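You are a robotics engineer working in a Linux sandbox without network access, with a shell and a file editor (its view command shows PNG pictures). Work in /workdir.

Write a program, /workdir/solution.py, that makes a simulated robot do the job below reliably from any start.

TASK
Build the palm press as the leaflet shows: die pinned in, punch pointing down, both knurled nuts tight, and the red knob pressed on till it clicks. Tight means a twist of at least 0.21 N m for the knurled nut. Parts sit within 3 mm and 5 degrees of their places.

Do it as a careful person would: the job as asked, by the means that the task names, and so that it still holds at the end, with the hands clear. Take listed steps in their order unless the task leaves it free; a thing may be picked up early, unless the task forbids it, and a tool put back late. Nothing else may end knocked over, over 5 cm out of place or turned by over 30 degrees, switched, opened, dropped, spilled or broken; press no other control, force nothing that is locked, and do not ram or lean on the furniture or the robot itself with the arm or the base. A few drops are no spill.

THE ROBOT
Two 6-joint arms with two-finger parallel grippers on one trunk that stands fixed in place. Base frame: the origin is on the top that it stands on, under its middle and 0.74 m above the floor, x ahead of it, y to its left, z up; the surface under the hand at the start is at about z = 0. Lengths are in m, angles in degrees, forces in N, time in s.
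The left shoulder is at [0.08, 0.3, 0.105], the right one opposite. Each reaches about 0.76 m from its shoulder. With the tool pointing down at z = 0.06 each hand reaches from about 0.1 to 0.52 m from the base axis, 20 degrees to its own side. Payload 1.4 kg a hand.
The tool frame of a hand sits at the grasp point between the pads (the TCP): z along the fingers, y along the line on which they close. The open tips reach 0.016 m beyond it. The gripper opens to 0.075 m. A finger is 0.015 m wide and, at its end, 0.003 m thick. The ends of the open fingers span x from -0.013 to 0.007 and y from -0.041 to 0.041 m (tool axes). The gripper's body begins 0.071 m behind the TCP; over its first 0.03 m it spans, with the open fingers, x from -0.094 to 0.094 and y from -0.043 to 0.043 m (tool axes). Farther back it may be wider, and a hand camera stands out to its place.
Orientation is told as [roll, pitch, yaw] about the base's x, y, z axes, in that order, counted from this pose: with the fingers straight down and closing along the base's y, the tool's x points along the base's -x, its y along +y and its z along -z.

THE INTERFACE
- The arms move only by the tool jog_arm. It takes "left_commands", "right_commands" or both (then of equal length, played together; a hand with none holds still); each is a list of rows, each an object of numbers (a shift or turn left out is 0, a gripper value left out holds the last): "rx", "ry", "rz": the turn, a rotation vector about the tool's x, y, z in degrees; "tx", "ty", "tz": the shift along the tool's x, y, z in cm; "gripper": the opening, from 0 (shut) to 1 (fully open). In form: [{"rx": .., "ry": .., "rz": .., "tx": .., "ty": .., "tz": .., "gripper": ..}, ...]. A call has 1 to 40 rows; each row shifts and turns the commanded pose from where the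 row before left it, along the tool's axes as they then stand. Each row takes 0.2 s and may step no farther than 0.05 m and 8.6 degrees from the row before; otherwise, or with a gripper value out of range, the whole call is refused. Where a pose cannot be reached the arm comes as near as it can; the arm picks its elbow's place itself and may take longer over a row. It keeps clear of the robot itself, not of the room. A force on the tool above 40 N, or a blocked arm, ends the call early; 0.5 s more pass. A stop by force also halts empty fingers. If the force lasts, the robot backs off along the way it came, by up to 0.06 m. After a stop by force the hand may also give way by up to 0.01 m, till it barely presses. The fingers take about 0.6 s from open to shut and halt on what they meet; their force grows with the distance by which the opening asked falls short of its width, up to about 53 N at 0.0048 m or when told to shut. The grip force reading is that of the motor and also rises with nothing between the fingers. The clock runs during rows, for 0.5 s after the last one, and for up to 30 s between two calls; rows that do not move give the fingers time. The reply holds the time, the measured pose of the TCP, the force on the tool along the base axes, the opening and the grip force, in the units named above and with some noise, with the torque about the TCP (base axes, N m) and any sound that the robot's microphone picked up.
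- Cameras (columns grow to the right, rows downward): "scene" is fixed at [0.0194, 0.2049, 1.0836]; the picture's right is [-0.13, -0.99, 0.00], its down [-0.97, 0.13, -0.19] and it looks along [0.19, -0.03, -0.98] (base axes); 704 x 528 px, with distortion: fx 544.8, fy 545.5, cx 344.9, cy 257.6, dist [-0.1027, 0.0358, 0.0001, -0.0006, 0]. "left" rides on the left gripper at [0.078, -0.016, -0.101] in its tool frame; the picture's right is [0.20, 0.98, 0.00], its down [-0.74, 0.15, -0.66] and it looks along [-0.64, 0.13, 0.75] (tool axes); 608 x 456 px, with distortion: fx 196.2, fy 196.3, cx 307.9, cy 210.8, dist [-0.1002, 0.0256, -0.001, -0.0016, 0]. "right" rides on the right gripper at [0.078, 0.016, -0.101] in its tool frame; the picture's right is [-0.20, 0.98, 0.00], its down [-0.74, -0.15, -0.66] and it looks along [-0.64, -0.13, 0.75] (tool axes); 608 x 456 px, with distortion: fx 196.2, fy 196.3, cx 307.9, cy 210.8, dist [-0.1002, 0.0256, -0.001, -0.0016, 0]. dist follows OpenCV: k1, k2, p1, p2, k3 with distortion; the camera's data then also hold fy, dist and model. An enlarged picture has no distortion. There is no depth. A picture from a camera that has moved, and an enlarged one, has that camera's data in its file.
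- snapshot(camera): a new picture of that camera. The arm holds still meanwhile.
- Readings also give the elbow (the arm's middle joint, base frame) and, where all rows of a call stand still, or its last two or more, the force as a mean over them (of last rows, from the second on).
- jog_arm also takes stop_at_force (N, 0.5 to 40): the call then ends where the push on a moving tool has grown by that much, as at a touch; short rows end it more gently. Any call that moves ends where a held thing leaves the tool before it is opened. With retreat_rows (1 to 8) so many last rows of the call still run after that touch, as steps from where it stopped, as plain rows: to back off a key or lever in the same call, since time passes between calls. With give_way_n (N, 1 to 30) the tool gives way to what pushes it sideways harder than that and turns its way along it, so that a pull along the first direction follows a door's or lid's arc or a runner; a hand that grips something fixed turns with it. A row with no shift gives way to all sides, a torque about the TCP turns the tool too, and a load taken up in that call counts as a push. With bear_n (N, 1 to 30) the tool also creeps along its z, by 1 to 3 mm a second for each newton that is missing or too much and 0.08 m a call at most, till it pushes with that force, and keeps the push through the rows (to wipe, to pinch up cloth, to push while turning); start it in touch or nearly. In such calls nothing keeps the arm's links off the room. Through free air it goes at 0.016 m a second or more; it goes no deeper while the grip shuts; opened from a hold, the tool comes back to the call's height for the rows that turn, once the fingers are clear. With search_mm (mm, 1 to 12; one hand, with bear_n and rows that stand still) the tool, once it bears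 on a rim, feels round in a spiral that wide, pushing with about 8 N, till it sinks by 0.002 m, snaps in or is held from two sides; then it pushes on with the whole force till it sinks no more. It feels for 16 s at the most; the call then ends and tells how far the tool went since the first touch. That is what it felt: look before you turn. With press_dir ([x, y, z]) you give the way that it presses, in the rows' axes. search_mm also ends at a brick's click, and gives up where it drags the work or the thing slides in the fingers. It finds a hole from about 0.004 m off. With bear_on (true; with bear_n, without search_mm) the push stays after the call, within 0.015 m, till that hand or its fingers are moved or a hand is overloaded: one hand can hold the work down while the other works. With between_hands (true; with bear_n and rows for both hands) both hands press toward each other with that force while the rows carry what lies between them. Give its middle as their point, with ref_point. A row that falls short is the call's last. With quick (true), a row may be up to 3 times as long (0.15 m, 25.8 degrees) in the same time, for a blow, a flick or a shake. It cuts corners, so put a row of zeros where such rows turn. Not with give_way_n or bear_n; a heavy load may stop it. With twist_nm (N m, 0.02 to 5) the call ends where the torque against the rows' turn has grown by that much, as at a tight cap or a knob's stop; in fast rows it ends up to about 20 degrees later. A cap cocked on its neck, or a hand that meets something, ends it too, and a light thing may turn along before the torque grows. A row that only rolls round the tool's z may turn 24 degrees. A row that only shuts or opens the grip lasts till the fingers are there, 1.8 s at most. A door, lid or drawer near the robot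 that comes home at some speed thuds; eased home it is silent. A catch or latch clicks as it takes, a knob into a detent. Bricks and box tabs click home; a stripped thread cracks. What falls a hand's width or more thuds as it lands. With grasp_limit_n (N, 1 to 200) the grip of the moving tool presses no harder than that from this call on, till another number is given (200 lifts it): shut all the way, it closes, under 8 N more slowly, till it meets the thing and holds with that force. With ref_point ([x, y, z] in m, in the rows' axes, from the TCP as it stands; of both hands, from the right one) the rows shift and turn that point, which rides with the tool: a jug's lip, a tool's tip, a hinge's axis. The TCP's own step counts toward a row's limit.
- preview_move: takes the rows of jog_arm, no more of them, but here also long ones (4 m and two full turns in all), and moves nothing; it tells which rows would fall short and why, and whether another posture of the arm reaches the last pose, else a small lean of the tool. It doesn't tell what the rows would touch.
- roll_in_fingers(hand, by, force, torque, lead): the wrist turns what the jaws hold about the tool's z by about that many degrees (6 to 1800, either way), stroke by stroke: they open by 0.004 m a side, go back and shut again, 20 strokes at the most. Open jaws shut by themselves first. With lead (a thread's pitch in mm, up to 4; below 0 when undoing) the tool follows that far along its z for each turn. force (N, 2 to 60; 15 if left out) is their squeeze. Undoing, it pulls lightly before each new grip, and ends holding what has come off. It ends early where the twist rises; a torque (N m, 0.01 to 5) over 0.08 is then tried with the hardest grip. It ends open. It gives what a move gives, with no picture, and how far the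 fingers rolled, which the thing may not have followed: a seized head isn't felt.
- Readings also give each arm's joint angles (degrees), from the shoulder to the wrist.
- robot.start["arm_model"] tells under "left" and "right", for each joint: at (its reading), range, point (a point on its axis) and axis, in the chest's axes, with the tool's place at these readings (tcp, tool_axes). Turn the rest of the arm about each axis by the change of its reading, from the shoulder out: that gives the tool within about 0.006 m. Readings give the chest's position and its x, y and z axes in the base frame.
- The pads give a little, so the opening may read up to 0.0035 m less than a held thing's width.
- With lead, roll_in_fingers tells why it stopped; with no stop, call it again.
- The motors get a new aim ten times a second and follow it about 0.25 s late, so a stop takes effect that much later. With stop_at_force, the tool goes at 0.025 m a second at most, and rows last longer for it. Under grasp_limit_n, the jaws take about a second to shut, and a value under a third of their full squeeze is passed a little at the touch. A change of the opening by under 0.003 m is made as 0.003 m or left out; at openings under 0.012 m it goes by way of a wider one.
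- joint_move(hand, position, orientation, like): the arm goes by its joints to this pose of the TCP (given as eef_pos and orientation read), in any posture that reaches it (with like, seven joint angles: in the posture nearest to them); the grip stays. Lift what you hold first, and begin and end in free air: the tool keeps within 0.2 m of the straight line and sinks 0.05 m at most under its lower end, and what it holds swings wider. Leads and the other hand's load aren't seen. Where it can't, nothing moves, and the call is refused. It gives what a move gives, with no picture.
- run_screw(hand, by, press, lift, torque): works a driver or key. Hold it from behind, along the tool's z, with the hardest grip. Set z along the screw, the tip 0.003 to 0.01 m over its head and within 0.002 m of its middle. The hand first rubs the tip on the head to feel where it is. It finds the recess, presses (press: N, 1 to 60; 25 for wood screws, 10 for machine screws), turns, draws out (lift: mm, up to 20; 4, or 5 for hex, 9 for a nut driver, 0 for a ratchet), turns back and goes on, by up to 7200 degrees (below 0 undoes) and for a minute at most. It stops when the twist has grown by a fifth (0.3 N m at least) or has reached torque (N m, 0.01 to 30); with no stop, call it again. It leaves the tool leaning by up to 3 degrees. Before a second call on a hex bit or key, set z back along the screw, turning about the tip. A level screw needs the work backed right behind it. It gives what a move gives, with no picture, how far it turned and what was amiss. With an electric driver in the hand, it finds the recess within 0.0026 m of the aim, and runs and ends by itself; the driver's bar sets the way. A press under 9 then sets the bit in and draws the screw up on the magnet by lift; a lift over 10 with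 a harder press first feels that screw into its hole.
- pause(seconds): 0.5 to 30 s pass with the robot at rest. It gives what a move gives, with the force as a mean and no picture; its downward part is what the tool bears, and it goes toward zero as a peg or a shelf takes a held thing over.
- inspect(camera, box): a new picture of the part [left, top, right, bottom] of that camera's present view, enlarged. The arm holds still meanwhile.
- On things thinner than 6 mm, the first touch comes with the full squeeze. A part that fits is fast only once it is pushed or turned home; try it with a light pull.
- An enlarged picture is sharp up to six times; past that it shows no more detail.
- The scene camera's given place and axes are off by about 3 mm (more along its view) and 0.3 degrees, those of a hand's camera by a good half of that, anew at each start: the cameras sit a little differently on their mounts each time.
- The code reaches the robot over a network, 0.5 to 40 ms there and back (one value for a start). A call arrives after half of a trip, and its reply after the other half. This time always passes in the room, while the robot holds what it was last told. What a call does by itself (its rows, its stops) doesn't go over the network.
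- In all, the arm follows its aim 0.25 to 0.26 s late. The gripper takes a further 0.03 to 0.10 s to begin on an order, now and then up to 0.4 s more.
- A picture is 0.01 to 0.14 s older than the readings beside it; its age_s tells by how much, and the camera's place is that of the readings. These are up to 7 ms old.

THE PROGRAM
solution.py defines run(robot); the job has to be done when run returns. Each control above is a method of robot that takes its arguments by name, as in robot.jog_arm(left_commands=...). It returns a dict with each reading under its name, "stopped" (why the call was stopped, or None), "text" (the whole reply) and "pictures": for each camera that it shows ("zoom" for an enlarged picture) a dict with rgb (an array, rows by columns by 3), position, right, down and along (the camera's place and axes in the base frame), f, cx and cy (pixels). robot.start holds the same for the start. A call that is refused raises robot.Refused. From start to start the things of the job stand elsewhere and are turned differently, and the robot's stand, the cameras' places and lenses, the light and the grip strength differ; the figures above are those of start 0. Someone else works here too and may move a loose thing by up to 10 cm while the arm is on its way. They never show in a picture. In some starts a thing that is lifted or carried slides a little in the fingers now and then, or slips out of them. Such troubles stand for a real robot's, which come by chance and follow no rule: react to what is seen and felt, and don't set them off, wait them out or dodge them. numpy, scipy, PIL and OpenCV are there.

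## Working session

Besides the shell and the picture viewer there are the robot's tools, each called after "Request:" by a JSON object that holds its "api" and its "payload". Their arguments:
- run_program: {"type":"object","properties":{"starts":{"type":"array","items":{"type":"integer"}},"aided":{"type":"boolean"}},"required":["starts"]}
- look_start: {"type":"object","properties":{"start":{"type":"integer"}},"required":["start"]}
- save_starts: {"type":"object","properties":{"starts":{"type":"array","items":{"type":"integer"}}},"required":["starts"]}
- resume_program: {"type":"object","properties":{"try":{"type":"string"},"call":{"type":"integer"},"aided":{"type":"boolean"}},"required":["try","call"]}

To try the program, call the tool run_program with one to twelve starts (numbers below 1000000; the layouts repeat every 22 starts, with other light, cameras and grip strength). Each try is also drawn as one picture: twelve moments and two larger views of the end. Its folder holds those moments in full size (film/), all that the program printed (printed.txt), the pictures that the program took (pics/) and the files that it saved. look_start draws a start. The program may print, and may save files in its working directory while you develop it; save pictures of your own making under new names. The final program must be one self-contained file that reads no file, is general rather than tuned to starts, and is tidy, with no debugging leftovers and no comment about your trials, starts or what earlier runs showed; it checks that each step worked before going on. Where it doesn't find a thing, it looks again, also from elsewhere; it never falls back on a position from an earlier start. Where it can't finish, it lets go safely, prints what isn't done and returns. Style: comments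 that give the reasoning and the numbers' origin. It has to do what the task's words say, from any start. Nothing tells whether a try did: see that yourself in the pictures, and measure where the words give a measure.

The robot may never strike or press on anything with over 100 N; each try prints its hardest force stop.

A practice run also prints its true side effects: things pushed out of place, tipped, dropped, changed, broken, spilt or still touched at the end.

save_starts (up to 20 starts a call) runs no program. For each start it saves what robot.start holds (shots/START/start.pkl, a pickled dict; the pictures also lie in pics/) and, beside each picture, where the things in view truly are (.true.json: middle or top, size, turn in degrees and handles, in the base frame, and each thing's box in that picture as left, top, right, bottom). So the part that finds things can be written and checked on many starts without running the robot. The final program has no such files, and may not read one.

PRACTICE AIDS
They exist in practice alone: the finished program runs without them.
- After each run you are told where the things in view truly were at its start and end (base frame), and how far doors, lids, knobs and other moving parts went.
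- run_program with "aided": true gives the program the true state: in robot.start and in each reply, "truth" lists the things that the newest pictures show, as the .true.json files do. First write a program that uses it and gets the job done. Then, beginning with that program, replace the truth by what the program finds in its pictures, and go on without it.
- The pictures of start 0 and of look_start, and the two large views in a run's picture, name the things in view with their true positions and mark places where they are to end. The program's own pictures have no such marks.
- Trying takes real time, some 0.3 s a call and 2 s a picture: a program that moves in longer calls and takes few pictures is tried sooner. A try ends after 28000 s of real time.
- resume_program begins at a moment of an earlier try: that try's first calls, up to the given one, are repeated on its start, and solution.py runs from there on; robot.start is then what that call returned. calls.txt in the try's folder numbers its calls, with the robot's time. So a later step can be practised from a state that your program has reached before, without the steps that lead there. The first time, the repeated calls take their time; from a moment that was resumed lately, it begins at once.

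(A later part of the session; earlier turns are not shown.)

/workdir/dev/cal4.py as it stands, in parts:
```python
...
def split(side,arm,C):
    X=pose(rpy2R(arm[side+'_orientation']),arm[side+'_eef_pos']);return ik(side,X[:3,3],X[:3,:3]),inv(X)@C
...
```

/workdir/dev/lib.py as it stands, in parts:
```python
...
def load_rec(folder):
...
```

Request:
{"api": "run_program", "payload": {"starts": [79,80,76,83,45,70,71,72,73,74,75,77], "aided": true}}

```text
start 79: the program ran to its end; ended at 2976 s after 1936 calls; force stops 0; side effects: none; picture: runs/030_start79/film.png
truly, at the start (base frame, m): brass die middle [0.097, -0.103, 0.01], turned 159.0 degrees; red die pin middle [0.304, -0.298, 0.018], turned 106.0 degrees; ram plate middle [0.409, 0.12, 0.016], turned 72.0 degrees; green crosshead middle [0.365, -0.154, 0.006], turned 120.0 degrees; push rod middle [0.224, -0.251, 0.049], turned -102.0 degrees; brass collar middle [0.319, 0.265, 0.01], turned 178.0 degrees; yellow press spring middle [0.181, 0.113, 0.02], turned -69.0 degrees; white spacer middle [0.29, -0.357, 0.014], turned 141.0 degrees; yellow press spring middle [0.401, -0.02, 0.02], turned 41.0 degrees; white spacer middle [0.009, -0.448, 0.014], turned -135.0 degrees; red palm knob middle [-0.015, -0.187, 0.015], turned 156.0 degrees; knurled nut middle [0.406, -0.369, 0.009], turned 143.0 degrees; knurled nut middle [0.235, -0.439, 0.009], turned -49.0 degrees; pin block middle [0.229, -0.225, 0.011], turned -102.0 degrees; blue cord spool middle [0.585, 0.39, 0.045], turned -90.0 degrees; wooden rest middle [0.336, 0.107, 0.012], turned -104.0 degrees
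truly, at the end (base frame, m): brass die middle [0.231, -0.07, 0.034], turned -90.0 degrees; red die pin middle [0.209, -0.07, 0.031], turned 21.0 degrees; ram plate middle [0.247, -0.07, 0.087], turned 90.0 degrees; green crosshead middle [0.247, -0.071, 0.134], turned -90.0 degrees; push rod middle [0.247, -0.071, 0.14], turned -91.0 degrees; brass collar middle [0.247, -0.012, 0.034], turned 118.0 degrees; yellow press spring middle [0.248, -0.013, 0.064], turned -69.0 degrees; white spacer middle [0.247, -0.012, 0.112], turned -145.0 degrees; brass collar middle [0.247, -0.128, 0.034], turned 175.0 degrees; yellow press spring middle [0.248, -0.128, 0.064], turned 25.0 degrees; white spacer middle [0.247, -0.128, 0.112], turned 45.0 degrees; red palm knob middle [0.247, -0.071, 0.186], turned 35.0 degrees; knurled nut middle [0.247, -0.012, 0.149], turned -154.0 degrees; knurled nut middle [0.247, -0.128, 0.149], turned 27.0 degrees; pin block middle [0.228, -0.226, 0.011], turned -103.0 degrees; blue cord spool middle [0.585, 0.39, 0.045], turned -90.0 degrees
Trouble with the ram plate: the ram plate is not where it was seen.
Trouble with the spacer: the spacer is not where it was seen.
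Trouble with the spacer: the spacer is not where it was seen.
Trouble with the spacer: no spacer is to be seen.
Trouble with the spacer: no spacer is to be seen.
The nut is tight: it bore 0.53 N m after 6.2 turns.
Trouble with the knurled nut: no grip brings the knurled nut to its place.
Trouble with the knurled nut: the knurled nut is not where it was seen.
Trouble with the knurled nut: the knurled nut is not where it was seen.
The nut is tight: it bore 0.50 N m after 6.4 turns.
Trouble with the knob: the right arm stopped: out of reach.
Trouble with the knob: the right arm stopped: out of reach.
Trouble with the knob: the right arm stopped: out of reach.
The press is built.
cpu 698 real 2831

start 80: the program ran to its end; ended at 1698 s after 1051 calls; force stops 0; side effects: none; picture: runs/030_start80/film.png
truly, at the start (base frame, m): brass die middle [0.238, 0.329, 0.01], turned 28.0 degrees; red die pin middle [0.119, -0.235, 0.018], turned 17.0 degrees; ram plate middle [0.354, 0.303, 0.016], turned 94.0 degrees; green crosshead middle [0.439, -0.091, 0.006], turned 89.0 degrees; push rod middle [0.241, -0.207, 0.049], turned -55.0 degrees; brass collar middle [0.171, 0.162, 0.01], turned -60.0 degrees; yellow press spring middle [0.312, 0.227, 0.02], turned -79.0 degrees; white spacer middle [0.294, -0.366, 0.014], turned 83.0 degrees; brass collar middle [0.414, 0.118, 0.01], turned -147.0 degrees; yellow press spring middle [0.277, 0.173, 0.02], turned 178.0 degrees; white spacer middle [0.362, -0.323, 0.014], turned -92.0 degrees; red palm knob middle [0.324, -0.134, 0.015], turned 136.0 degrees; knurled nut middle [0.129, 0.045, 0.009], turned -172.0 degrees; knurled nut middle [0.482, -0.272, 0.009], turned 29.0 degrees; wooden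 rest middle [0.405, 0.24, 0.012], turned -90.0 degrees; pin block middle [0.225, -0.184, 0.011], turned -55.0 degrees
truly, at the end (base frame, m): brass die middle [0.281, 0.031, 0.034], turned -90.0 degrees; ram plate middle [0.297, 0.03, 0.087], turned -90.0 degrees; green crosshead middle [0.297, 0.03, 0.134], turned 91.0 degrees; push rod middle [0.297, 0.03, 0.14], turned 6.0 degrees; brass collar middle [0.297, -0.028, 0.034], turned -91.0 degrees; yellow press spring middle [0.297, -0.027, 0.064], turned -139.0 degrees; white spacer middle [0.297, -0.028, 0.112], turned 127.0 degrees; brass collar middle [0.297, 0.088, 0.034], turned -161.0 degrees; yellow press spring middle [0.297, 0.087, 0.064], turned 151.0 degrees; white spacer middle [0.297, 0.088, 0.112], turned -34.0 degrees; red palm knob middle [0.297, 0.03, 0.186], turned 166.0 degrees; knurled nut middle [0.297, -0.028, 0.149], turned 173.0 degrees; knurled nut middle [0.297, 0.088, 0.149], turned 78.0 degrees; wooden rest middle [0.405, 0.24, 0.012], turned -90.0 degrees; pin block middle [0.225, -0.184, 0.011], turned -55.0 degrees; blue cord spool middle [0.635, 0.49, 0.045], turned -90.0 degrees
Trouble with the die pin: the left arm stopped: out of reach.
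Trouble with the die pin: the left arm stopped: out of reach.
Trouble with the spring: the spring does not go in.
Trouble with the ram plate: from close by it is a ram plate that leans 48 degrees.
Trouble with the ram plate: from close by it is a ram plate that leans 91 degrees.
The nut is tight: it bore 0.46 N m after 6.4 turns.
The nut is tight: it bore 0.59 N m after 5.9 turns.
The press is built.
cpu 96 real 1561

start 76: the program ran to its end; ended at 1850 s after 1151 calls; force stops 0; side effects: none; picture: runs/030_start76/film.png
truly, at the start (base frame, m): brass die middle [0.112, 0.058, 0.01], turned 57.0 degrees; red die pin middle [0.263, -0.461, 0.018], turned 6.0 degrees; ram plate middle [0.421, 0.081, 0.023], turned 107.0 degrees; green crosshead middle [0.414, -0.378, 0.006], turned 0.0 degrees; push rod middle [0.228, -0.309, 0.049], turned -107.0 degrees; brass collar middle [0.219, 0.117, 0.01], turned -21.0 degrees; yellow press spring middle [0.424, 0.304, 0.02], turned -130.0 degrees; white spacer middle [0.386, -0.193, 0.014], turned -112.0 degrees; brass collar middle [0.109, 0.194, 0.01], turned -18.0 degrees; yellow press spring middle [0.463, -0.07, 0.02], turned -140.0 degrees; white spacer middle [0.315, -0.283, 0.014], turned -126.0 degrees; red palm knob middle [0.208, -0.524, 0.015], turned 107.0 degrees; knurled nut middle [0.459, -0.157, 0.009], turned 46.0 degrees; knurled nut middle [0.399, -0.065, 0.009], turned -140.0 degrees; wooden rest middle [0.405, 0.14, 0.012], turned -90.0 degrees; pin block middle [0.236, -0.284, 0.011], turned -107.0 degrees
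truly, at the end (base frame, m): brass die middle [0.28, -0.07, 0.034], turned -90.0 degrees; red die pin middle [0.259, -0.07, 0.031], turned 95.0 degrees; ram plate middle [0.296, -0.07, 0.087], turned 90.0 degrees; green crosshead middle [0.296, -0.07, 0.134], turned 90.0 degrees; push rod middle [0.296, -0.07, 0.14], turned -29.0 degrees; brass collar middle [0.297, -0.012, 0.034], turned -51.0 degrees; yellow press spring middle [0.297, -0.128, 0.064], turned -18.0 degrees; white spacer middle [0.296, -0.012, 0.112], turned -81.0 degrees; brass collar middle [0.297, -0.128, 0.034], turned -113.0 degrees; yellow press spring middle [0.297, -0.012, 0.064], turned -124.0 degrees; white spacer middle [0.297, -0.128, 0.112], turned -96.0 degrees; red palm knob middle [0.296, -0.07, 0.186], turned -147.0 degrees; knurled nut middle [0.297, -0.128, 0.149], turned 68.0 degrees; knurled nut middle [0.297, -0.012, 0.149], turned -156.0 degrees; pin block middle [0.234, -0.283, 0.011], turned -108.0 degrees; wooden rest middle [0.405, 0.14, 0.012], turned -90.0 degrees
Trouble with the collar: the right arm stopped: out of reach.
Trouble with the collar: the right arm stopped: out of reach.
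Trouble with the collar: the collar is held up 19 mm over its place.
Trouble with the spring: the spring does not go in.
Trouble with the spring: the left hand is held 8 mm off its aim.
Trouble with the spring: the spring is not where it was seen.
Trouble with the ram plate: from close by it is a ram plate that leans 148 degrees.
Trouble with the ram plate: no grip brings the ram plate to its place.
Trouble with the ram plate: the ram plate is held up 70 mm over its place.
The nut is tight: it bore 0.50 N m after 6.1 turns.
Trouble with the knurled nut: the knurled nut is not where it was seen.
The nut is tight: it bore 0.53 N m after 6.3 turns.
The press is built.
cpu 153 real 1770

start 83: the program ran to its end; ended at 592 s after 416 calls; force stops 0; side effects: none; picture: runs/030_start83/film.png
truly, at the start (base frame, m): brass die middle [0.109, -0.013, 0.01], turned 170.0 degrees; red die pin middle [0.235, -0.244, 0.018], turned 180.0 degrees; ram plate middle [0.353, 0.181, 0.022], turned -89.0 degrees; green crosshead middle [0.364, -0.048, 0.006], turned 120.0 degrees; push rod middle [0.235, -0.181, 0.049], turned -106.0 degrees; brass collar middle [0.087, 0.153, 0.01], turned 42.0 degrees; yellow press spring middle [0.28, 0.2, 0.02], turned -27.0 degrees; white spacer middle [0.277, -0.259, 0.014], turned 130.0 degrees; brass collar middle [0.059, 0.059, 0.01], turned -68.0 degrees; yellow press spring middle [0.133, 0.22, 0.02], turned -156.0 degrees; white spacer middle [0.256, -0.449, 0.014], turned 116.0 degrees; red palm knob middle [0.041, -0.081, 0.015], turned -173.0 degrees; knurled nut middle [0.244, -0.331, 0.009], turned 12.0 degrees; knurled nut middle [0.178, -0.356, 0.009], turned 145.0 degrees; wooden rest middle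 [0.355, 0.24, 0.012], turned -90.0 degrees; leaflet middle [0.551, 0.166, 0.133], turned -86.0 degrees
truly, at the end (base frame, m): brass die middle [0.231, 0.03, 0.034], turned -90.0 degrees; red die pin middle [0.209, 0.03, 0.031], turned 148.0 degrees; ram plate middle [0.353, 0.181, 0.022], turned -89.0 degrees; green crosshead middle [0.364, -0.048, 0.006], turned 120.0 degrees; push rod middle [0.235, -0.181, 0.049], turned -106.0 degrees; brass collar middle [0.247, 0.088, 0.034], turned 53.0 degrees; yellow press spring middle [0.247, 0.088, 0.064], turned -57.0 degrees; white spacer middle [0.277, -0.259, 0.014], turned 130.0 degrees; brass collar middle [0.247, -0.028, 0.034], turned 10.0 degrees; yellow press spring middle [0.133, 0.22, 0.02], turned -156.0 degrees; white spacer middle [0.256, -0.449, 0.014], turned 116.0 degrees; red palm knob middle [0.041, -0.081, 0.015], turned -173.0 degrees; knurled nut middle [0.244, -0.331, 0.009], turned 12.0 degrees; knurled nut middle [0.178, -0.356, 0.009], turned 145.0 degrees; wooden rest middle [0.355, 0.24, 0.012], turned -90.0 degrees; pin block middle [0.242, -0.155, 0.011], turned -106.0 degrees
Trouble with the spring: the left arm stopped: out of reach.
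Stopped: it found no way there; nothing moved. Not built in: spring, ram plate, spacer, spacer, crosshead, knurled nut, knurled nut, push rod, knob.
cpu 85 real 667

start 45: the program ran to its end; ended at 2272 s after 1319 calls; force stops 0; side effects: none; picture: runs/030_start45/film.png
truly, at the start (base frame, m): brass die middle [0.254, 0.39, 0.01], turned 166.0 degrees; red die pin middle [0.322, 0.125, 0.018], turned 93.0 degrees; ram plate middle [0.423, -0.001, 0.019], turned 70.0 degrees; green crosshead middle [0.431, -0.305, 0.006], turned -79.0 degrees; push rod middle [0.187, -0.215, 0.049], turned -122.0 degrees; brass collar middle [0.231, 0.152, 0.01], turned -81.0 degrees; yellow press spring middle [0.453, 0.305, 0.02], turned 35.0 degrees; white spacer middle [0.431, -0.113, 0.014], turned 137.0 degrees; brass collar middle [0.105, 0.191, 0.01], turned 94.0 degrees; yellow press spring middle [0.27, 0.114, 0.02], turned -10.0 degrees; white spacer middle [0.372, -0.109, 0.014], turned -5.0 degrees; red palm knob middle [0.244, -0.332, 0.015], turned 70.0 degrees; knurled nut middle [0.383, -0.196, 0.009], turned -177.0 degrees; knurled nut middle [0.303, -0.441, 0.009], turned 168.0 degrees; wooden rest middle [0.405, 0.19, 0.012], turned -90.0 degrees; pin block middle [0.201, -0.192, 0.011], turned -122.0 degrees
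truly, at the end (base frame, m): brass die middle [0.495, 0.001, 0.033], turned 30.0 degrees; red die pin middle [0.322, 0.125, 0.018], turned 93.0 degrees; ram plate middle [0.455, -0.041, 0.016], turned 31.0 degrees; green crosshead middle [0.431, -0.305, 0.006], turned -79.0 degrees; push rod middle [0.187, -0.215, 0.049], turned -122.0 degrees; brass collar middle [0.231, 0.152, 0.01], turned -81.0 degrees; yellow press spring middle [0.453, 0.305, 0.02], turned 35.0 degrees; white spacer middle [0.431, -0.113, 0.014], turned 137.0 degrees; brass collar middle [0.105, 0.191, 0.01], turned 94.0 degrees; yellow press spring middle [0.27, 0.114, 0.02], turned -10.0 degrees; white spacer middle [0.372, -0.109, 0.014], turned -5.0 degrees; red palm knob middle [0.244, -0.332, 0.015], turned 70.0 degrees; knurled nut middle [0.383, -0.196, 0.009], turned -177.0 degrees; knurled nut middle [0.303, -0.441, 0.009], turned 168.0 degrees; pin block middle [0.201, -0.192, 0.011], turned -122.0 degrees; wooden rest middle [0.405, 0.19, 0.012], turned -90.0 degrees
Trouble with the die: the left arm stopped: out of reach.
Trouble with the die: the left arm stopped: stopped in row 13 (left hand): the held thing left the tool; the commanded pose is now the measured one.
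Trouble with the die: no die is to be seen.
Trouble with the die: no die is to be seen.
Trouble with the die: the die is not where it was seen.
Trouble with the die: no grip brings the die to its place.
Trouble with the die: no die is to be seen.
Trouble with the die: no die is to be seen.
Trouble with the die: no grip brings the die to its place.
Trouble with the die: the die is not where it was seen.
Trouble with the die: the die is not where it was seen.
Trouble with the die: no die is to be seen.
Stopped: the die could not be built in. Not built in: die, die pin, collar, collar, spring, spring, ram plate, spacer, spacer, crosshead, knurled nut, knurled nut, push rod, knob.
cpu 773 real 2152

start 70: the program ran to its end; ended at 1862 s after 1103 calls; force stops 0; side effects: none; picture: runs/030_start70/film.png
truly, at the start (base frame, m): brass die middle [0.164, 0.004, 0.01], turned -138.0 degrees; red die pin middle [0.392, -0.286, 0.018], turned 100.0 degrees; ram plate middle [0.206, 0.207, 0.019], turned 151.0 degrees; green crosshead middle [0.306, -0.575, 0.006], turned -171.0 degrees; push rod middle [0.315, -0.32, 0.049], turned -68.0 degrees; brass collar middle [0.521, 0.104, 0.01], turned 135.0 degrees; yellow press spring middle [0.317, 0.145, 0.02], turned 72.0 degrees; white spacer middle [0.381, -0.427, 0.014], turned -100.0 degrees; brass collar middle [0.507, 0.166, 0.01], turned -43.0 degrees; yellow press spring middle [0.127, 0.095, 0.02], turned -11.0 degrees; white spacer middle [0.354, -0.38, 0.014], turned 4.0 degrees; red palm knob middle [0.221, -0.301, 0.015], turned 93.0 degrees; knurled nut middle [0.39, -0.171, 0.009], turned 110.0 degrees; knurled nut middle [0.157, -0.287, 0.009], turned 147.0 degrees; pin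 block middle [0.305, -0.295, 0.011], turned -68.0 degrees; leaflet middle [0.572, -0.166, 0.133], turned -91.0 degrees
truly, at the end (base frame, m): brass die middle [0.282, -0.12, 0.034], turned -90.0 degrees; red die pin middle [0.259, -0.12, 0.031], turned 9.0 degrees; ram plate middle [0.297, -0.12, 0.087], turned 90.0 degrees; green crosshead middle [0.297, -0.12, 0.134], turned -90.0 degrees; push rod middle [0.297, -0.12, 0.14], turned -15.0 degrees; brass collar middle [0.297, -0.062, 0.034], turned 154.0 degrees; yellow press spring middle [0.298, -0.062, 0.064], turned 46.0 degrees; white spacer middle [0.297, -0.062, 0.112], turned -42.0 degrees; brass collar middle [0.297, -0.178, 0.034], turned -28.0 degrees; yellow press spring middle [0.297, -0.178, 0.064], turned -28.0 degrees; white spacer middle [0.298, -0.178, 0.112], turned 50.0 degrees; red palm knob middle [0.297, -0.12, 0.186], turned 168.0 degrees; knurled nut middle [0.297, -0.062, 0.149], turned 114.0 degrees; knurled nut middle [0.297, -0.178, 0.149], turned 66.0 degrees; pin block middle [0.304, -0.296, 0.011], turned -69.0 degrees; press base middle [0.285, -0.12, 0.074], turned -90.0 degrees
Trouble with the collar: the collar is not where it was seen.
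Trouble with the spring: the spring does not go in.
The nut is tight: it bore 0.56 N m after 6.1 turns.
Trouble with the knurled nut: no grip brings the knurled nut to its place.
The nut is tight: it bore 0.61 N m after 6.2 turns.
The press is built.
cpu 124 real 1704

start 71: the program ran to its end; ended at 576 s after 356 calls; force stops 0; side effects: none; picture: runs/030_start71/film.png
truly, at the start (base frame, m): brass die middle [0.122, 0.075, 0.01], turned -167.0 degrees; ram plate middle [0.364, 0.308, 0.019], turned -138.0 degrees; green crosshead middle [0.383, -0.202, 0.006], turned 35.0 degrees; push rod middle [0.228, -0.213, 0.049], turned -102.0 degrees; brass collar middle [0.094, -0.027, 0.01], turned -128.0 degrees; yellow press spring middle [0.196, 0.068, 0.02], turned -33.0 degrees; white spacer middle [0.391, 0.017, 0.014], turned 151.0 degrees; brass collar middle [0.138, 0.307, 0.01], turned -118.0 degrees; yellow press spring middle [0.239, 0.293, 0.02], turned -168.0 degrees; white spacer middle [0.055, -0.125, 0.014], turned -37.0 degrees; red palm knob middle [0.35, -0.405, 0.015], turned -78.0 degrees; knurled nut middle [0.265, 0.119, 0.009], turned 158.0 degrees; knurled nut middle [0.441, 0.036, 0.009], turned 58.0 degrees; wooden rest middle [0.405, 0.19, 0.012], turned -90.0 degrees; pin block middle [0.234, -0.186, 0.011], turned -102.0 degrees; blue cord spool middle [0.635, 0.44, 0.045], turned -90.0 degrees
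truly, at the end (base frame, m): brass die middle [0.281, -0.02, 0.034], turned -90.0 degrees; red die pin middle [0.259, -0.02, 0.031], turned 2.0 degrees; ram plate middle [0.364, 0.308, 0.019], turned -138.0 degrees; green crosshead middle [0.383, -0.202, 0.006], turned 35.0 degrees; push rod middle [0.228, -0.213, 0.049], turned -102.0 degrees; yellow press spring middle [0.196, 0.068, 0.02], turned -33.0 degrees; brass collar middle [0.138, 0.307, 0.01], turned -118.0 degrees; yellow press spring middle [0.239, 0.293, 0.02], turned -168.0 degrees; white spacer middle [0.055, -0.125, 0.014], turned -37.0 degrees; red palm knob middle [0.35, -0.405, 0.015], turned -78.0 degrees; knurled nut middle [0.265, 0.119, 0.009], turned 158.0 degrees; pin block middle [0.234, -0.186, 0.011], turned -102.0 degrees; wooden rest middle [0.405, 0.19, 0.012], turned -90.0 degrees; blue cord spool middle [0.635, 0.44, 0.045], turned -90.0 degrees
Trouble with the collar: no grip brings the collar to its place.
Trouble with the collar: no grip brings the collar to its place.
Trouble with the collar: no grip brings the collar to its place.
Trouble with the collar: no grip brings the collar to its place.
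Trouble with the collar: no grip brings the collar to its place.
Trouble with the collar: no grip brings the collar to its place.
Trouble with the collar: no grip brings the collar to its place.
Trouble with the collar: no grip brings the collar to its place.
Trouble with the collar: no grip brings the collar to its place.
Trouble with the collar: no grip brings the collar to its place.
Trouble with the collar: no grip brings the collar to its place.
Trouble with the collar: no grip brings the collar to its place.
Stopped: the collar could not be built in. Not built in: collar, spring, spring, ram plate, spacer, spacer, crosshead, knurled nut, knurled nut, push rod, knob.
cpu 131 real 673

start 72: the program ran to its end; ended at 836 s after 666 calls; force stops 0; side effects: none; picture: runs/030_start72/film.png
truly, at the start (base frame, m): brass die middle [0.391, -0.005, 0.01], turned 13.0 degrees; red die pin middle [0.405, -0.222, 0.018], turned 165.0 degrees; ram plate middle [0.458, 0.445, 0.019], turned 132.0 degrees; green crosshead middle [0.239, -0.24, 0.006], turned -20.0 degrees; push rod middle [0.215, -0.121, 0.049], turned -59.0 degrees; brass collar middle [0.33, 0.249, 0.01], turned -28.0 degrees; yellow press spring middle [0.181, 0.057, 0.02], turned -177.0 degrees; white spacer middle [0.283, -0.124, 0.014], turned 125.0 degrees; brass collar middle [0.082, 0.105, 0.01], turned 102.0 degrees; yellow press spring middle [0.241, 0.223, 0.02], turned 36.0 degrees; white spacer middle [0.407, 0.083, 0.014], turned 28.0 degrees; red palm knob middle [0.387, -0.13, 0.015], turned 118.0 degrees; knurled nut middle [0.134, 0.09, 0.009], turned -174.0 degrees; knurled nut middle [0.456, -0.245, 0.009], turned 64.0 degrees; wooden rest middle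 [0.405, 0.29, 0.012], turned -90.0 degrees; press base middle [0.285, 0.08, 0.074], turned -90.0 degrees
truly, at the end (base frame, m): brass die middle [0.281, 0.08, 0.034], turned -90.0 degrees; red die pin middle [0.259, 0.08, 0.031], turned 136.0 degrees; ram plate middle [0.296, 0.08, 0.087], turned 90.0 degrees; green crosshead middle [0.239, -0.24, 0.006], turned -20.0 degrees; push rod middle [0.215, -0.121, 0.049], turned -59.0 degrees; brass collar middle [0.297, 0.138, 0.034], turned -42.0 degrees; yellow press spring middle [0.297, 0.138, 0.064], turned -156.0 degrees; white spacer middle [0.297, 0.138, 0.112], turned 125.0 degrees; brass collar middle [0.297, 0.022, 0.034], turned 117.0 degrees; yellow press spring middle [0.297, 0.023, 0.064], turned 5.0 degrees; white spacer middle [0.297, 0.022, 0.112], turned 60.0 degrees; red palm knob middle [0.387, -0.13, 0.015], turned 118.0 degrees; knurled nut middle [0.134, 0.09, 0.009], turned -174.0 degrees; knurled nut middle [0.456, -0.245, 0.009], turned 64.0 degrees; wooden rest middle [0.405, 0.29, 0.012], turned -90.0 degrees; pin block middle [0.201, -0.098, 0.011], turned -59.0 degrees
Trouble with the crosshead: the left arm stopped: out of reach.
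Trouble with the crosshead: the left arm stopped: out of reach.
Trouble with the crosshead: the left arm stopped: out of reach.
Trouble with the crosshead: the left arm stopped: out of reach.
Trouble with the crosshead: the left arm stopped: out of reach.
Trouble with the crosshead: the left arm stopped: out of reach.
Trouble with the crosshead: the left arm stopped: out of reach.
Trouble with the crosshead: the left arm stopped: out of reach.
Trouble with the crosshead: the left arm stopped: out of reach.
Trouble with the crosshead: the left arm stopped: out of reach.
Trouble with the crosshead: the left arm stopped: out of reach.
Trouble with the crosshead: the left arm stopped: out of reach.
Stopped: the crosshead could not be built in. Not built in: crosshead, knurled nut, knurled nut, push rod, knob.
cpu 84 real 748

start 73: the program ran to its end; ended at 2594 s after 1612 calls; force stops 0; side effects: none; picture: runs/030_start73/film.png
truly, at the start (base frame, m): brass die middle [0.309, 0.403, 0.01], turned 151.0 degrees; red die pin middle [0.273, -0.155, 0.018], turned -71.0 degrees; ram plate middle [0.524, 0.267, 0.019], turned 92.0 degrees; green crosshead middle [0.358, -0.227, 0.006], turned -70.0 degrees; push rod middle [0.141, -0.172, 0.049], turned -87.0 degrees; brass collar middle [0.417, 0.026, 0.01], turned 85.0 degrees; yellow press spring middle [0.225, 0.111, 0.02], turned -19.0 degrees; white spacer middle [0.317, -0.33, 0.014], turned 84.0 degrees; brass collar middle [0.177, 0.036, 0.01], turned -124.0 degrees; yellow press spring middle [0.293, 0.108, 0.02], turned 72.0 degrees; white spacer middle [0.234, -0.422, 0.014], turned 96.0 degrees; red palm knob middle [0.347, -0.484, 0.015], turned 36.0 degrees; knurled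 nut middle [0.435, -0.055, 0.009], turned -174.0 degrees; knurled nut middle [0.185, -0.307, 0.009], turned -158.0 degrees; wooden rest middle [0.405, 0.19, 0.012], turned -90.0 degrees; blue cord spool middle [0.635, 0.44, 0.045], turned -90.0 degrees
truly, at the end (base frame, m): brass die middle [0.278, -0.019, 0.034], turned -90.0 degrees; red die pin middle [0.273, -0.155, 0.018], turned -71.0 degrees; ram plate middle [0.524, 0.267, 0.019], turned 92.0 degrees; green crosshead middle [0.358, -0.227, 0.006], turned -70.0 degrees; push rod middle [0.141, -0.172, 0.049], turned -87.0 degrees; brass collar middle [0.417, 0.026, 0.01], turned 85.0 degrees; yellow press spring middle [0.225, 0.111, 0.02], turned -19.0 degrees; white spacer middle [0.317, -0.33, 0.014], turned 84.0 degrees; brass collar middle [0.177, 0.036, 0.01], turned -124.0 degrees; yellow press spring middle [0.293, 0.108, 0.02], turned 72.0 degrees; white spacer middle [0.234, -0.422, 0.014], turned 96.0 degrees; red palm knob middle [0.347, -0.484, 0.015], turned 36.0 degrees; knurled nut middle [0.435, -0.055, 0.009], turned -174.0 degrees; knurled nut middle [0.185, -0.307, 0.009], turned -158.0 degrees; wooden rest middle [0.405, 0.19, 0.012], turned -90.0 degrees; pin block middle [0.139, -0.145, 0.011], turned -87.0 degrees
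Trouble with the die: the die is not seen in its place.
Trouble with the die: the right arm stopped: stopped in row 18 (right hand): the arm was blocked; the commanded pose is now the measured one.
Trouble with the die: no die is to be seen.
Trouble with the die: no die is to be seen.
Trouble with the die: the right arm stopped: stopped in row 16 (right hand): the arm was blocked; the commanded pose is now the measured one.
Trouble with the die: no die is to be seen.
Trouble with the die: no die is to be seen.
Trouble with the die: no die is to be seen.
Trouble with the die: no free way for the left arm.
Trouble with the die: no die is to be seen.
Trouble with the die: no die is to be seen.
Trouble with the die: the right arm stopped: stopped in row 16 (right hand): the arm was blocked; the commanded pose is now the measured one.
Stopped: the die could not be built in. Not built in: die, die pin, collar, collar, spring, spring, ram plate, spacer, spacer, crosshead, knurled nut, knurled nut, push rod, knob.
cpu 927 real 2440

start 74: the program ran to its end; ended at 1561 s after 956 calls; force stops 0; side effects: none; picture: runs/030_start74/film.png
truly, at the start (base frame, m): brass die middle [0.118, 0.084, 0.01], turned 159.0 degrees; red die pin middle [0.467, -0.241, 0.018], turned -170.0 degrees; ram plate middle [0.198, 0.177, 0.019], turned -11.0 degrees; green crosshead middle [0.357, -0.249, 0.006], turned 106.0 degrees; push rod middle [0.266, -0.226, 0.049], turned -64.0 degrees; yellow press spring middle [0.4, 0.157, 0.02], turned 59.0 degrees; white spacer middle [0.383, 0.028, 0.014], turned 171.0 degrees; brass collar middle [0.169, 0.005, 0.01], turned -109.0 degrees; yellow press spring middle [0.201, 0.101, 0.02], turned -169.0 degrees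; white spacer middle [0.135, -0.131, 0.014], turned 101.0 degrees; red palm knob middle [0.16, -0.371, 0.015], turned 173.0 degrees; knurled nut middle [0.095, -0.025, 0.009], turned -7.0 degrees; knurled nut middle [0.269, -0.102, 0.009], turned 59.0 degrees; wooden rest middle [0.405, 0.24, 0.012], turned -90.0 degrees; pin block middle [0.255, -0.202, 0.011], turned -64.0 degrees; leaflet middle [0.556, 0.157, 0.133], turned -89.0 degrees
truly, at the end (base frame, m): brass die middle [0.281, 0.03, 0.034], turned -90.0 degrees; red die pin middle [0.259, 0.03, 0.031], turned 131.0 degrees; ram plate middle [0.296, 0.03, 0.087], turned -90.0 degrees; green crosshead middle [0.297, 0.03, 0.134], turned 90.0 degrees; push rod middle [0.297, 0.03, 0.14], turned -4.0 degrees; brass collar middle [0.297, -0.027, 0.034], turned -44.0 degrees; yellow press spring middle [0.297, 0.088, 0.064], turned 42.0 degrees; white spacer middle [0.297, -0.028, 0.112], turned -128.0 degrees; brass collar middle [0.296, 0.088, 0.034], turned -78.0 degrees; yellow press spring middle [0.298, -0.028, 0.064], turned 146.0 degrees; white spacer middle [0.297, 0.088, 0.112], turned 144.0 degrees; red palm knob middle [0.297, 0.03, 0.186], turned -52.0 degrees; knurled nut middle [0.297, -0.028, 0.149], turned -62.0 degrees; knurled nut middle [0.297, 0.088, 0.149], turned 79.0 degrees; pin block middle [0.252, -0.203, 0.011], turned -66.0 degrees; wooden rest middle [0.405, 0.24, 0.012], turned -90.0 degrees
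The nut is tight: it bore 0.74 N m after 6.0 turns.
The nut is tight: it bore 0.62 N m after 6.2 turns.
The press is built.
cpu 84 real 1407

start 75: the program ran to its end; ended at 1431 s after 912 calls; force stops 0; side effects: none; picture: runs/030_start75/film.png
truly, at the start (base frame, m): brass die middle [0.142, 0.19, 0.01], turned -55.0 degrees; red die pin middle [0.115, 0.122, 0.018], turned -121.0 degrees; ram plate middle [0.221, 0.384, 0.019], turned -178.0 degrees; green crosshead middle [0.422, -0.329, 0.006], turned 41.0 degrees; push rod middle [0.209, -0.195, 0.049], turned -90.0 degrees; brass collar middle [0.392, 0.034, 0.01], turned 88.0 degrees; yellow press spring middle [0.227, 0.246, 0.02], turned 88.0 degrees; white spacer middle [0.437, -0.158, 0.014], turned -153.0 degrees; brass collar middle [0.387, 0.374, 0.01], turned 158.0 degrees; yellow press spring middle [0.282, 0.24, 0.02], turned 42.0 degrees; white spacer middle [0.37, -0.218, 0.014], turned -94.0 degrees; red palm knob middle [0.094, 0.033, 0.015], turned 173.0 degrees; knurled nut middle [0.292, -0.107, 0.009], turned 78.0 degrees; knurled nut middle [0.295, -0.211, 0.009], turned -141.0 degrees; wooden rest middle [0.405, 0.24, 0.012], turned -90.0 degrees; pin block middle [0.209, -0.168, 0.011], turned -90.0 degrees
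truly, at the end (base frame, m): brass die middle [0.28, 0.031, 0.034], turned -90.0 degrees; red die pin middle [0.258, 0.03, 0.031], turned -136.0 degrees; ram plate middle [0.296, 0.03, 0.087], turned 90.0 degrees; green crosshead middle [0.297, 0.029, 0.134], turned 90.0 degrees; push rod middle [0.296, 0.03, 0.14], turned -45.0 degrees; brass collar middle [0.296, -0.028, 0.034], turned 87.0 degrees; yellow press spring middle [0.297, -0.028, 0.064], turned 12.0 degrees; white spacer middle [0.297, 0.088, 0.112], turned -122.0 degrees; brass collar middle [0.296, 0.088, 0.034], turned 99.0 degrees; yellow press spring middle [0.297, 0.088, 0.064], turned 13.0 degrees; white spacer middle [0.297, -0.028, 0.112], turned -61.0 degrees; red palm knob middle [0.296, 0.03, 0.186], turned 98.0 degrees; knurled nut middle [0.297, -0.028, 0.149], turned 131.0 degrees; knurled nut middle [0.297, 0.088, 0.149], turned -105.0 degrees; wooden rest middle [0.405, 0.24, 0.012], turned -90.0 degrees; pin block middle [0.208, -0.169, 0.011], turned -90.0 degrees
The nut is tight: it bore 0.64 N m after 6.5 turns.
The nut is tight: it bore 0.54 N m after 6.3 turns.
The press is built.
cpu 64 real 1302

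start 77: the program ran to its end; ended at 1685 s after 1046 calls; force stops 0; side effects: none; picture: runs/030_start77/film.png
truly, at the start (base frame, m): brass die middle [0.284, 0.288, 0.01], turned 57.0 degrees; red die pin middle [0.383, 0.039, 0.018], turned 118.0 degrees; ram plate middle [0.197, 0.153, 0.019], turned 56.0 degrees; green crosshead middle [0.445, -0.24, 0.006], turned -101.0 degrees; push rod middle [0.163, -0.221, 0.049], turned -87.0 degrees; brass collar middle [0.227, -0.146, 0.01], turned -160.0 degrees; yellow press spring middle [0.349, 0.213, 0.02], turned -136.0 degrees; white spacer middle [0.378, -0.147, 0.014], turned -125.0 degrees; brass collar middle [0.168, -0.046, 0.01], turned 77.0 degrees; white spacer middle [0.18, -0.292, 0.014], turned 7.0 degrees; red palm knob middle [0.322, -0.351, 0.015], turned 50.0 degrees; knurled nut middle [0.325, -0.246, 0.009], turned 74.0 degrees; knurled nut middle [0.436, -0.414, 0.009], turned -46.0 degrees; wooden rest middle [0.405, 0.19, 0.012], turned -90.0 degrees; pin block middle [0.162, -0.194, 0.011], turned -87.0 degrees; blue cord spool middle [0.635, 0.44, 0.045], turned -90.0 degrees
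truly, at the end (base frame, m): brass die middle [0.28, -0.02, 0.034], turned -91.0 degrees; red die pin middle [0.259, -0.019, 0.031], turned 103.0 degrees; ram plate middle [0.297, -0.02, 0.087], turned 90.0 degrees; green crosshead middle [0.297, -0.02, 0.134], turned -89.0 degrees; push rod middle [0.297, -0.02, 0.14], turned -43.0 degrees; brass collar middle [0.297, -0.078, 0.034], turned -113.0 degrees; yellow press spring middle [0.298, 0.038, 0.064], turned -121.0 degrees; white spacer middle [0.297, 0.038, 0.112], turned -97.0 degrees; brass collar middle [0.297, 0.038, 0.034], turned 105.0 degrees; yellow press spring middle [0.297, -0.078, 0.064], turned -162.0 degrees; white spacer middle [0.297, -0.078, 0.112], turned 96.0 degrees; red palm knob middle [0.296, -0.02, 0.186], turned 110.0 degrees; knurled nut middle [0.297, 0.038, 0.149], turned 113.0 degrees; knurled nut middle [0.297, -0.078, 0.149], turned 18.0 degrees; wooden rest middle [0.405, 0.19, 0.012], turned -90.0 degrees; pin block middle [0.161, -0.195, 0.011], turned -87.0 degrees
The nut is tight: it bore 0.53 N m after 6.1 turns.
Trouble with the knurled nut: the knurled nut is not where it was seen.
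The nut is tight: it bore 0.48 N m after 5.9 turns.
The press is built.
cpu 91 real 1684
```

```bash
cd /workdir/dev; cat > o_oor.py <<'EOF'
from lib import *
import glob
for folder in sorted(glob.glob('/workdir/runs/%s*'%sys.argv[1])):
    L=load_rec(folder);prev=None;c=0
    for n,name,kw,r in L:
        t=r.get('text','')
        if ('out of reach' in t or 'blocked' in t) and c<4:
            c+=1
            side='left' if 'left_commands' in kw else 'right'
            print(folder[-7:],n,side,len(kw.get(side+'_commands',[])),'q0',np.round(prev[side+'_joint angles']),'q1',np.round(r[side+'_joint angles']),r[side+'_eef_pos'],'\n    ',[l for l in t.split('\n') if 'reach' in l or 'blocked' in l][0][:400])
        if 'left_joint angles' in r: prev=r
EOF
python3 o_oor.py 030
```

```text
start45 129 left 3 q0 [  60.   22.    0.   93.   64.   92. -118.] q1 [  60.   22.    0.   93.   64.   92. -118.] [0.2959, -0.0148, 0.065] 
     left hand out of reach, approached as far as the arm can: row 1 (row 1: joint 6 at its end (1 is at the shoulder); short by 0.004 m and 1.0 degrees)
start72 577 left 5 q0 [ 77.  58.   0.  41.  60. 124.  52.] q1 [ 77.  58.   0.  42.  60. 124.  52.] [0.2423, -0.2237, 0.0375] 
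     left hand out of reach, approached as far as the arm can: row 1 (row 1: the arm would meet the robot's body; short by 0.013 m and 1.0 degrees)
start72 585 left 5 q0 [ 77.  60.   0.  38.  62. 124.  52.] q1 [ 77.  59.   0.  40.  61. 124.  52.] [0.2431, -0.2262, 0.0392] 
     left hand out of reach, approached as far as the arm can: row 2 (row 2: the arm would meet the robot's body; short by 0.004 m and 0.0 degrees)
start72 593 left 5 q0 [ 78.  59.   0.  39.  62. 124.  52.] q1 [ 78.  58.   0.  40.  61. 124.  52.] [0.2416, -0.2243, 0.0389] 
     left hand out of reach, approached as far as the arm can: row 1 (row 1: the arm would meet the robot's body; short by 0.005 m and 0.0 degrees)
start72 601 left 5 q0 [ 77.  61.   0.  36.  64. 124.  52.] q1 [ 78.  59.   0.  39.  61. 124.  52.] [0.2421, -0.2265, 0.0392] 
     left hand out of reach, approached as far as the arm can: row 3 (row 3: the arm would meet the robot's body; short by 0.004 m and 0.0 degrees)
start73 453 right 22 q0 [-25. -12.   0.  75.  82.  90.   0.] q1 [-83.   3.   0.  69.  87.  89. -90.] [0.0599, -0.6386, 0.2753] 
     stopped in row 18 (right hand): the arm was blocked; the commanded pose is now the measured one
start73 878 right 21 q0 [-25. -12.   0.  75.  82.  90.   0.] q1 [-72.   5.   0.  71.  85.  90. -83.] [0.1228, -0.6375, 0.26] 
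     stopped in row 16 (right hand): the arm was blocked; the commanded pose is now the measured one
start73 1611 right 20 q0 [-25. -13.   0.  76.  82.  90.  -0.] q1 [-73.   4.   0.  71.  85.  90. -86.] [0.1176, -0.6367, 0.2583] 
     stopped in row 16 (right hand): the arm was blocked; the commanded pose is now the measured one
start76 271 right 20 q0 [51. 13.  0. 78. 68. 93.  4.] q1 [ 86.  42.   0.  48.  76. 105.  53.] [0.1012, 0.1743, 0.1201] 
     right hand out of reach, approached as far as the arm can: row 16 (row 16: the arm would meet the other arm; short by 0.025 m and 1.0 degrees)
start76 272 right 17 q0 [ 86.  42.   0.  48.  76. 105.  53.] q1 [83. 24.  0. 94. 23. 87. -6.] [0.115, 0.1862, 0.0725] 
     right hand out of reach, approached as far as the arm can: row 15 (row 15: the arm would meet the robot's body; short by 0.004 m and 0.0 degrees)
start79 1875 right 6 q0 [128. -42.   0. 147.  58. 103.  38.] q1 [128. -42.   0. 149.  56. 103.  38.] [-0.0123, -0.1887, 0.0443] 
     right hand out of reach, approached as far as the arm can: row 2 (row 2: the arm would meet the robot's body; short by 0.003 m and 0.0 degrees)
start79 1883 right 6 q0 [115. -30.   0. 142.  70.  71. -94.] q1 [114. -30.   0. 143.  70.  70. -94.] [-0.0065, -0.1873, 0.0486] 
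     right hand out of reach, approached as far as the arm can: row 2 (row 2: the arm would meet the robot's body; short by 0.005 m and 0.0 degrees)
start79 1891 right 5 q0 [132. -29.   0. 142.  71. 111. 104.] q1 [132. -28.   0. 144.  68. 111. 104.] [-0.0151, -0.1853, 0.0388] 
     right hand out of reach, approached as far as the arm can: row 3 (row 3: the arm would meet the robot's body; short by 0.004 m and 0.0 degrees)
start80 147 left 7 q0 [ 76.  34.   0.  81.  25.  60. -33.] q1 [ 76.  34.   0.  82.  25.  60. -33.] [0.1296, -0.2325, 0.0689] 
     left hand out of reach, approached as far as the arm can: row 2 (row 2: the arm would meet the robot's body; short by 0.005 m and 0.0 degrees)
start80 157 left 5 q0 [ 78.  25.   0.  96.   8.  69. -17.] q1 [ 78.  26.   0.  97.   6.  69. -17.] [0.1275, -0.2268, 0.0792] 
     left hand out of reach, approached as far as the arm can: row 2 (row 2: the arm would meet the robot's body; short by 0.007 m and 0.0 degrees)
start83 414 left 5 q0 [ 50. -33.   0. 139.  79. 110.  93.] q1 [ 52. -33.   0. 143.  76. 111.  95.] [0.1398, 0.2284, 0.0575] 
     left hand out of reach, approached as far as the arm can: row 3 (row 3: the arm would meet the robot's body; short by 0.008 m and 0.0 degrees)
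```

```bash
cd /workdir/runs; grep -n "=====\|TROUBLE" 030_start72/log.txt | tail -32 | cut -c1-220; grep -n "=====\|TROUBLE" 030_start71/log.txt | head -12 | cut -c1-220; tail -5 030_start83/log.txt | cut -c1-250
```

```text
416:580 =====relay crosshead merit=82.93 at=[ 252.87 -242.66    8.69] lean=0 how=('left', 0, 40, -20, 40, -20, 0) release=0.00
419:585 TROUBLE  why=the left arm stopped: out of reach
420:588 =====plan crosshead merit=7.21 at=[ 251.73 -242.75    9.13] lean=0 how=('left', 0, 40, -20, 40, -90, 0) release=0.00
421:588 =====relay crosshead merit=8.29 at=[ 251.73 -242.75    9.13] lean=0 how=('left', 0, 40, -20, 40, -20, 0) release=0.00
424:593 TROUBLE  why=the left arm stopped: out of reach
425:596 =====plan crosshead merit=0.72 at=[ 252.55 -242.73    9.13] lean=1 how=('left', 0, 40, -20, 40, -90, 0) release=0.00
426:596 =====relay crosshead merit=0.83 at=[ 252.55 -242.73    9.13] lean=1 how=('left', 0, 40, -20, 40, -20, 0) release=0.00
429:601 TROUBLE  why=the left arm stopped: out of reach
430:604 =====plan crosshead merit=72.1mm at=[ 253.22 -242.53    9.04] lean=1 how=('left', 0, 40, -20, 40, -90, 0) release=0.00
431:604 =====relay crosshead merit=82.9mm at=[ 253.22 -242.53    9.04] lean=1 how=('left', 0, 40, -20, 40, -20, 0) release=0.00
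434:609 TROUBLE  why=the left arm stopped: out of reach
435:612 =====plan crosshead merit=7.2mm at=[ 252.79 -242.71    8.95] lean=1 how=('left', 0, 40, -20, 40, -90, 0) release=0.00
436:612 =====relay crosshead merit=8.3mm at=[ 252.79 -242.71    8.95] lean=1 how=('left', 0, 40, -20, 40, -20, 0) release=0.00
439:617 TROUBLE  why=the left arm stopped: out of reach
440:620 =====plan crosshead merit=0.7mm at=[ 252.8  -242.63    9.76] lean=1 how=('left', 0, 40, -20, 40, -90, 0) release=0.00
441:620 =====relay crosshead merit=0.8mm at=[ 252.8  -242.63    9.76] lean=1 how=('left', 0, 40, -20, 40, -20, 0) release=0.00
444:625 TROUBLE  why=the left arm stopped: out of reach
445:628 =====plan crosshead merit=0.1mm at=[ 252.47 -242.89    9.21] lean=0 how=('left', 0, 40, -20, 40, -90, 0) release=0.00
446:628 =====relay crosshead merit=0.1mm at=[ 252.47 -242.89    9.21] lean=0 how=('left', 0, 40, -20, 40, -20, 0) release=0.00
449:633 TROUBLE  why=the left arm stopped: out of reach
450:636 =====plan crosshead merit=0.0mm at=[ 253.32 -242.25    9.23] lean=1 how=('left', 0, 40, -20, 40, -90, 0) release=0.00
451:636 =====relay crosshead merit=0.0mm at=[ 253.32 -242.25    9.23] lean=1 how=('left', 0, 40, -20, 40, -20, 0) release=0.00
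454:641 TROUBLE  why=the left arm stopped: out of reach
455:644 =====plan crosshead merit=0.0mm at=[ 252.17 -242.59    9.41] lean=0 how=('left', 0, 40, -20, 40, -90, 0) release=0.00
456:644 =====relay crosshead merit=0.0mm at=[ 252.17 -242.59    9.41] lean=0 how=('left', 0, 40, -20, 40, -20, 0) release=0.00
459:650 TROUBLE  why=the left arm stopped: out of reach
460:653 =====plan crosshead merit=0.00 at=[ 251.9  -242.71    9.55] lean=1 how=None release=0.00
461:653 =====relay crosshead merit=0.0mm at=[ 251.9  -242.71    9.55] lean=1 how=('left', 0, 47, -20, 47, -20, 0) release=0.00
463:656 TROUBLE  why=the left arm stopped: out of reach
464:659 =====plan crosshead merit=0.00 at=[ 252.1  -242.77    9.74] lean=2 how=None release=0.00
465:659 =====relay crosshead merit=0.0mm at=[ 252.1  -242.77    9.74] lean=2 how=('left', 0, 47, -20, 47, -20, 0) release=0.00
467:662 TROUBLE  why=the left arm stopped: out of reach
118:118 =====plan die merit=500.60 at=[111.17  73.24   9.35] lean=0 how=('left', 0, 10, -77, 10, 0, 0) release=0.00
148:169 =====plan die pin merit=0.00 at=[ 108.61 -461.36   17.6 ] lean=0 how=None release=0.00
149:169 =====relay die pin merit=1.90 at=[ 108.61 -461.36   17.6 ] lean=0 how=('right', 0, 10, -90, 10, -90, 0) release=0.00
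158:192 =====plan die pin merit=634.19 at=[ 260.3  -499.79   17.5 ] lean=0 how=('right', 0, 30, -45, 30, 60, 0) release=0.00
194:244 =====plan collar merit=654.02 at=[ 81.28 -29.9    9.92] lean=0 how=('right', 0, 40, 150, 40, 60, 0) release=23.7mm
222:286 =====plan collar merit=0.00 at=[129.38 304.29   9.93] lean=0 how=None release=0.00
223:286 TROUBLE  why=no grip brings the collar to its place
226:289 =====plan collar merit=0.00 at=[127.41 307.54   9.96] lean=0 how=None release=0.00
227:289 TROUBLE  why=no grip brings the collar to its place
238:297 =====plan collar merit=0.00 at=[130.44 303.94  10.04] lean=0 how=None release=0.00
239:297 TROUBLE  why=no grip brings the collar to its place
242:301 =====plan collar merit=0.00 at=[126.76 307.42   9.98] lean=0 how=None release=0.00
411 state  x=(5,)
411 =====plan spring merit=753.81 at=[149.17 214.62  20.1 ] lean=0 how=('left', 0, 20, 45, 20, -60, 0) release=17.4mm
413 lying#220 spring merit=0.92 ag=0.55 moved=[-3.33  1.56  0.53  0.48 -0.46 -0.03] at=[145.68 216.02  20.64]
413 guess#221 spring n=2 best=[(1.48, 'spring'), (1.0, 'collar')] at=[145.82 216.19  10.  ]
414 TROUBLE  why=the left arm stopped: out of reach
```

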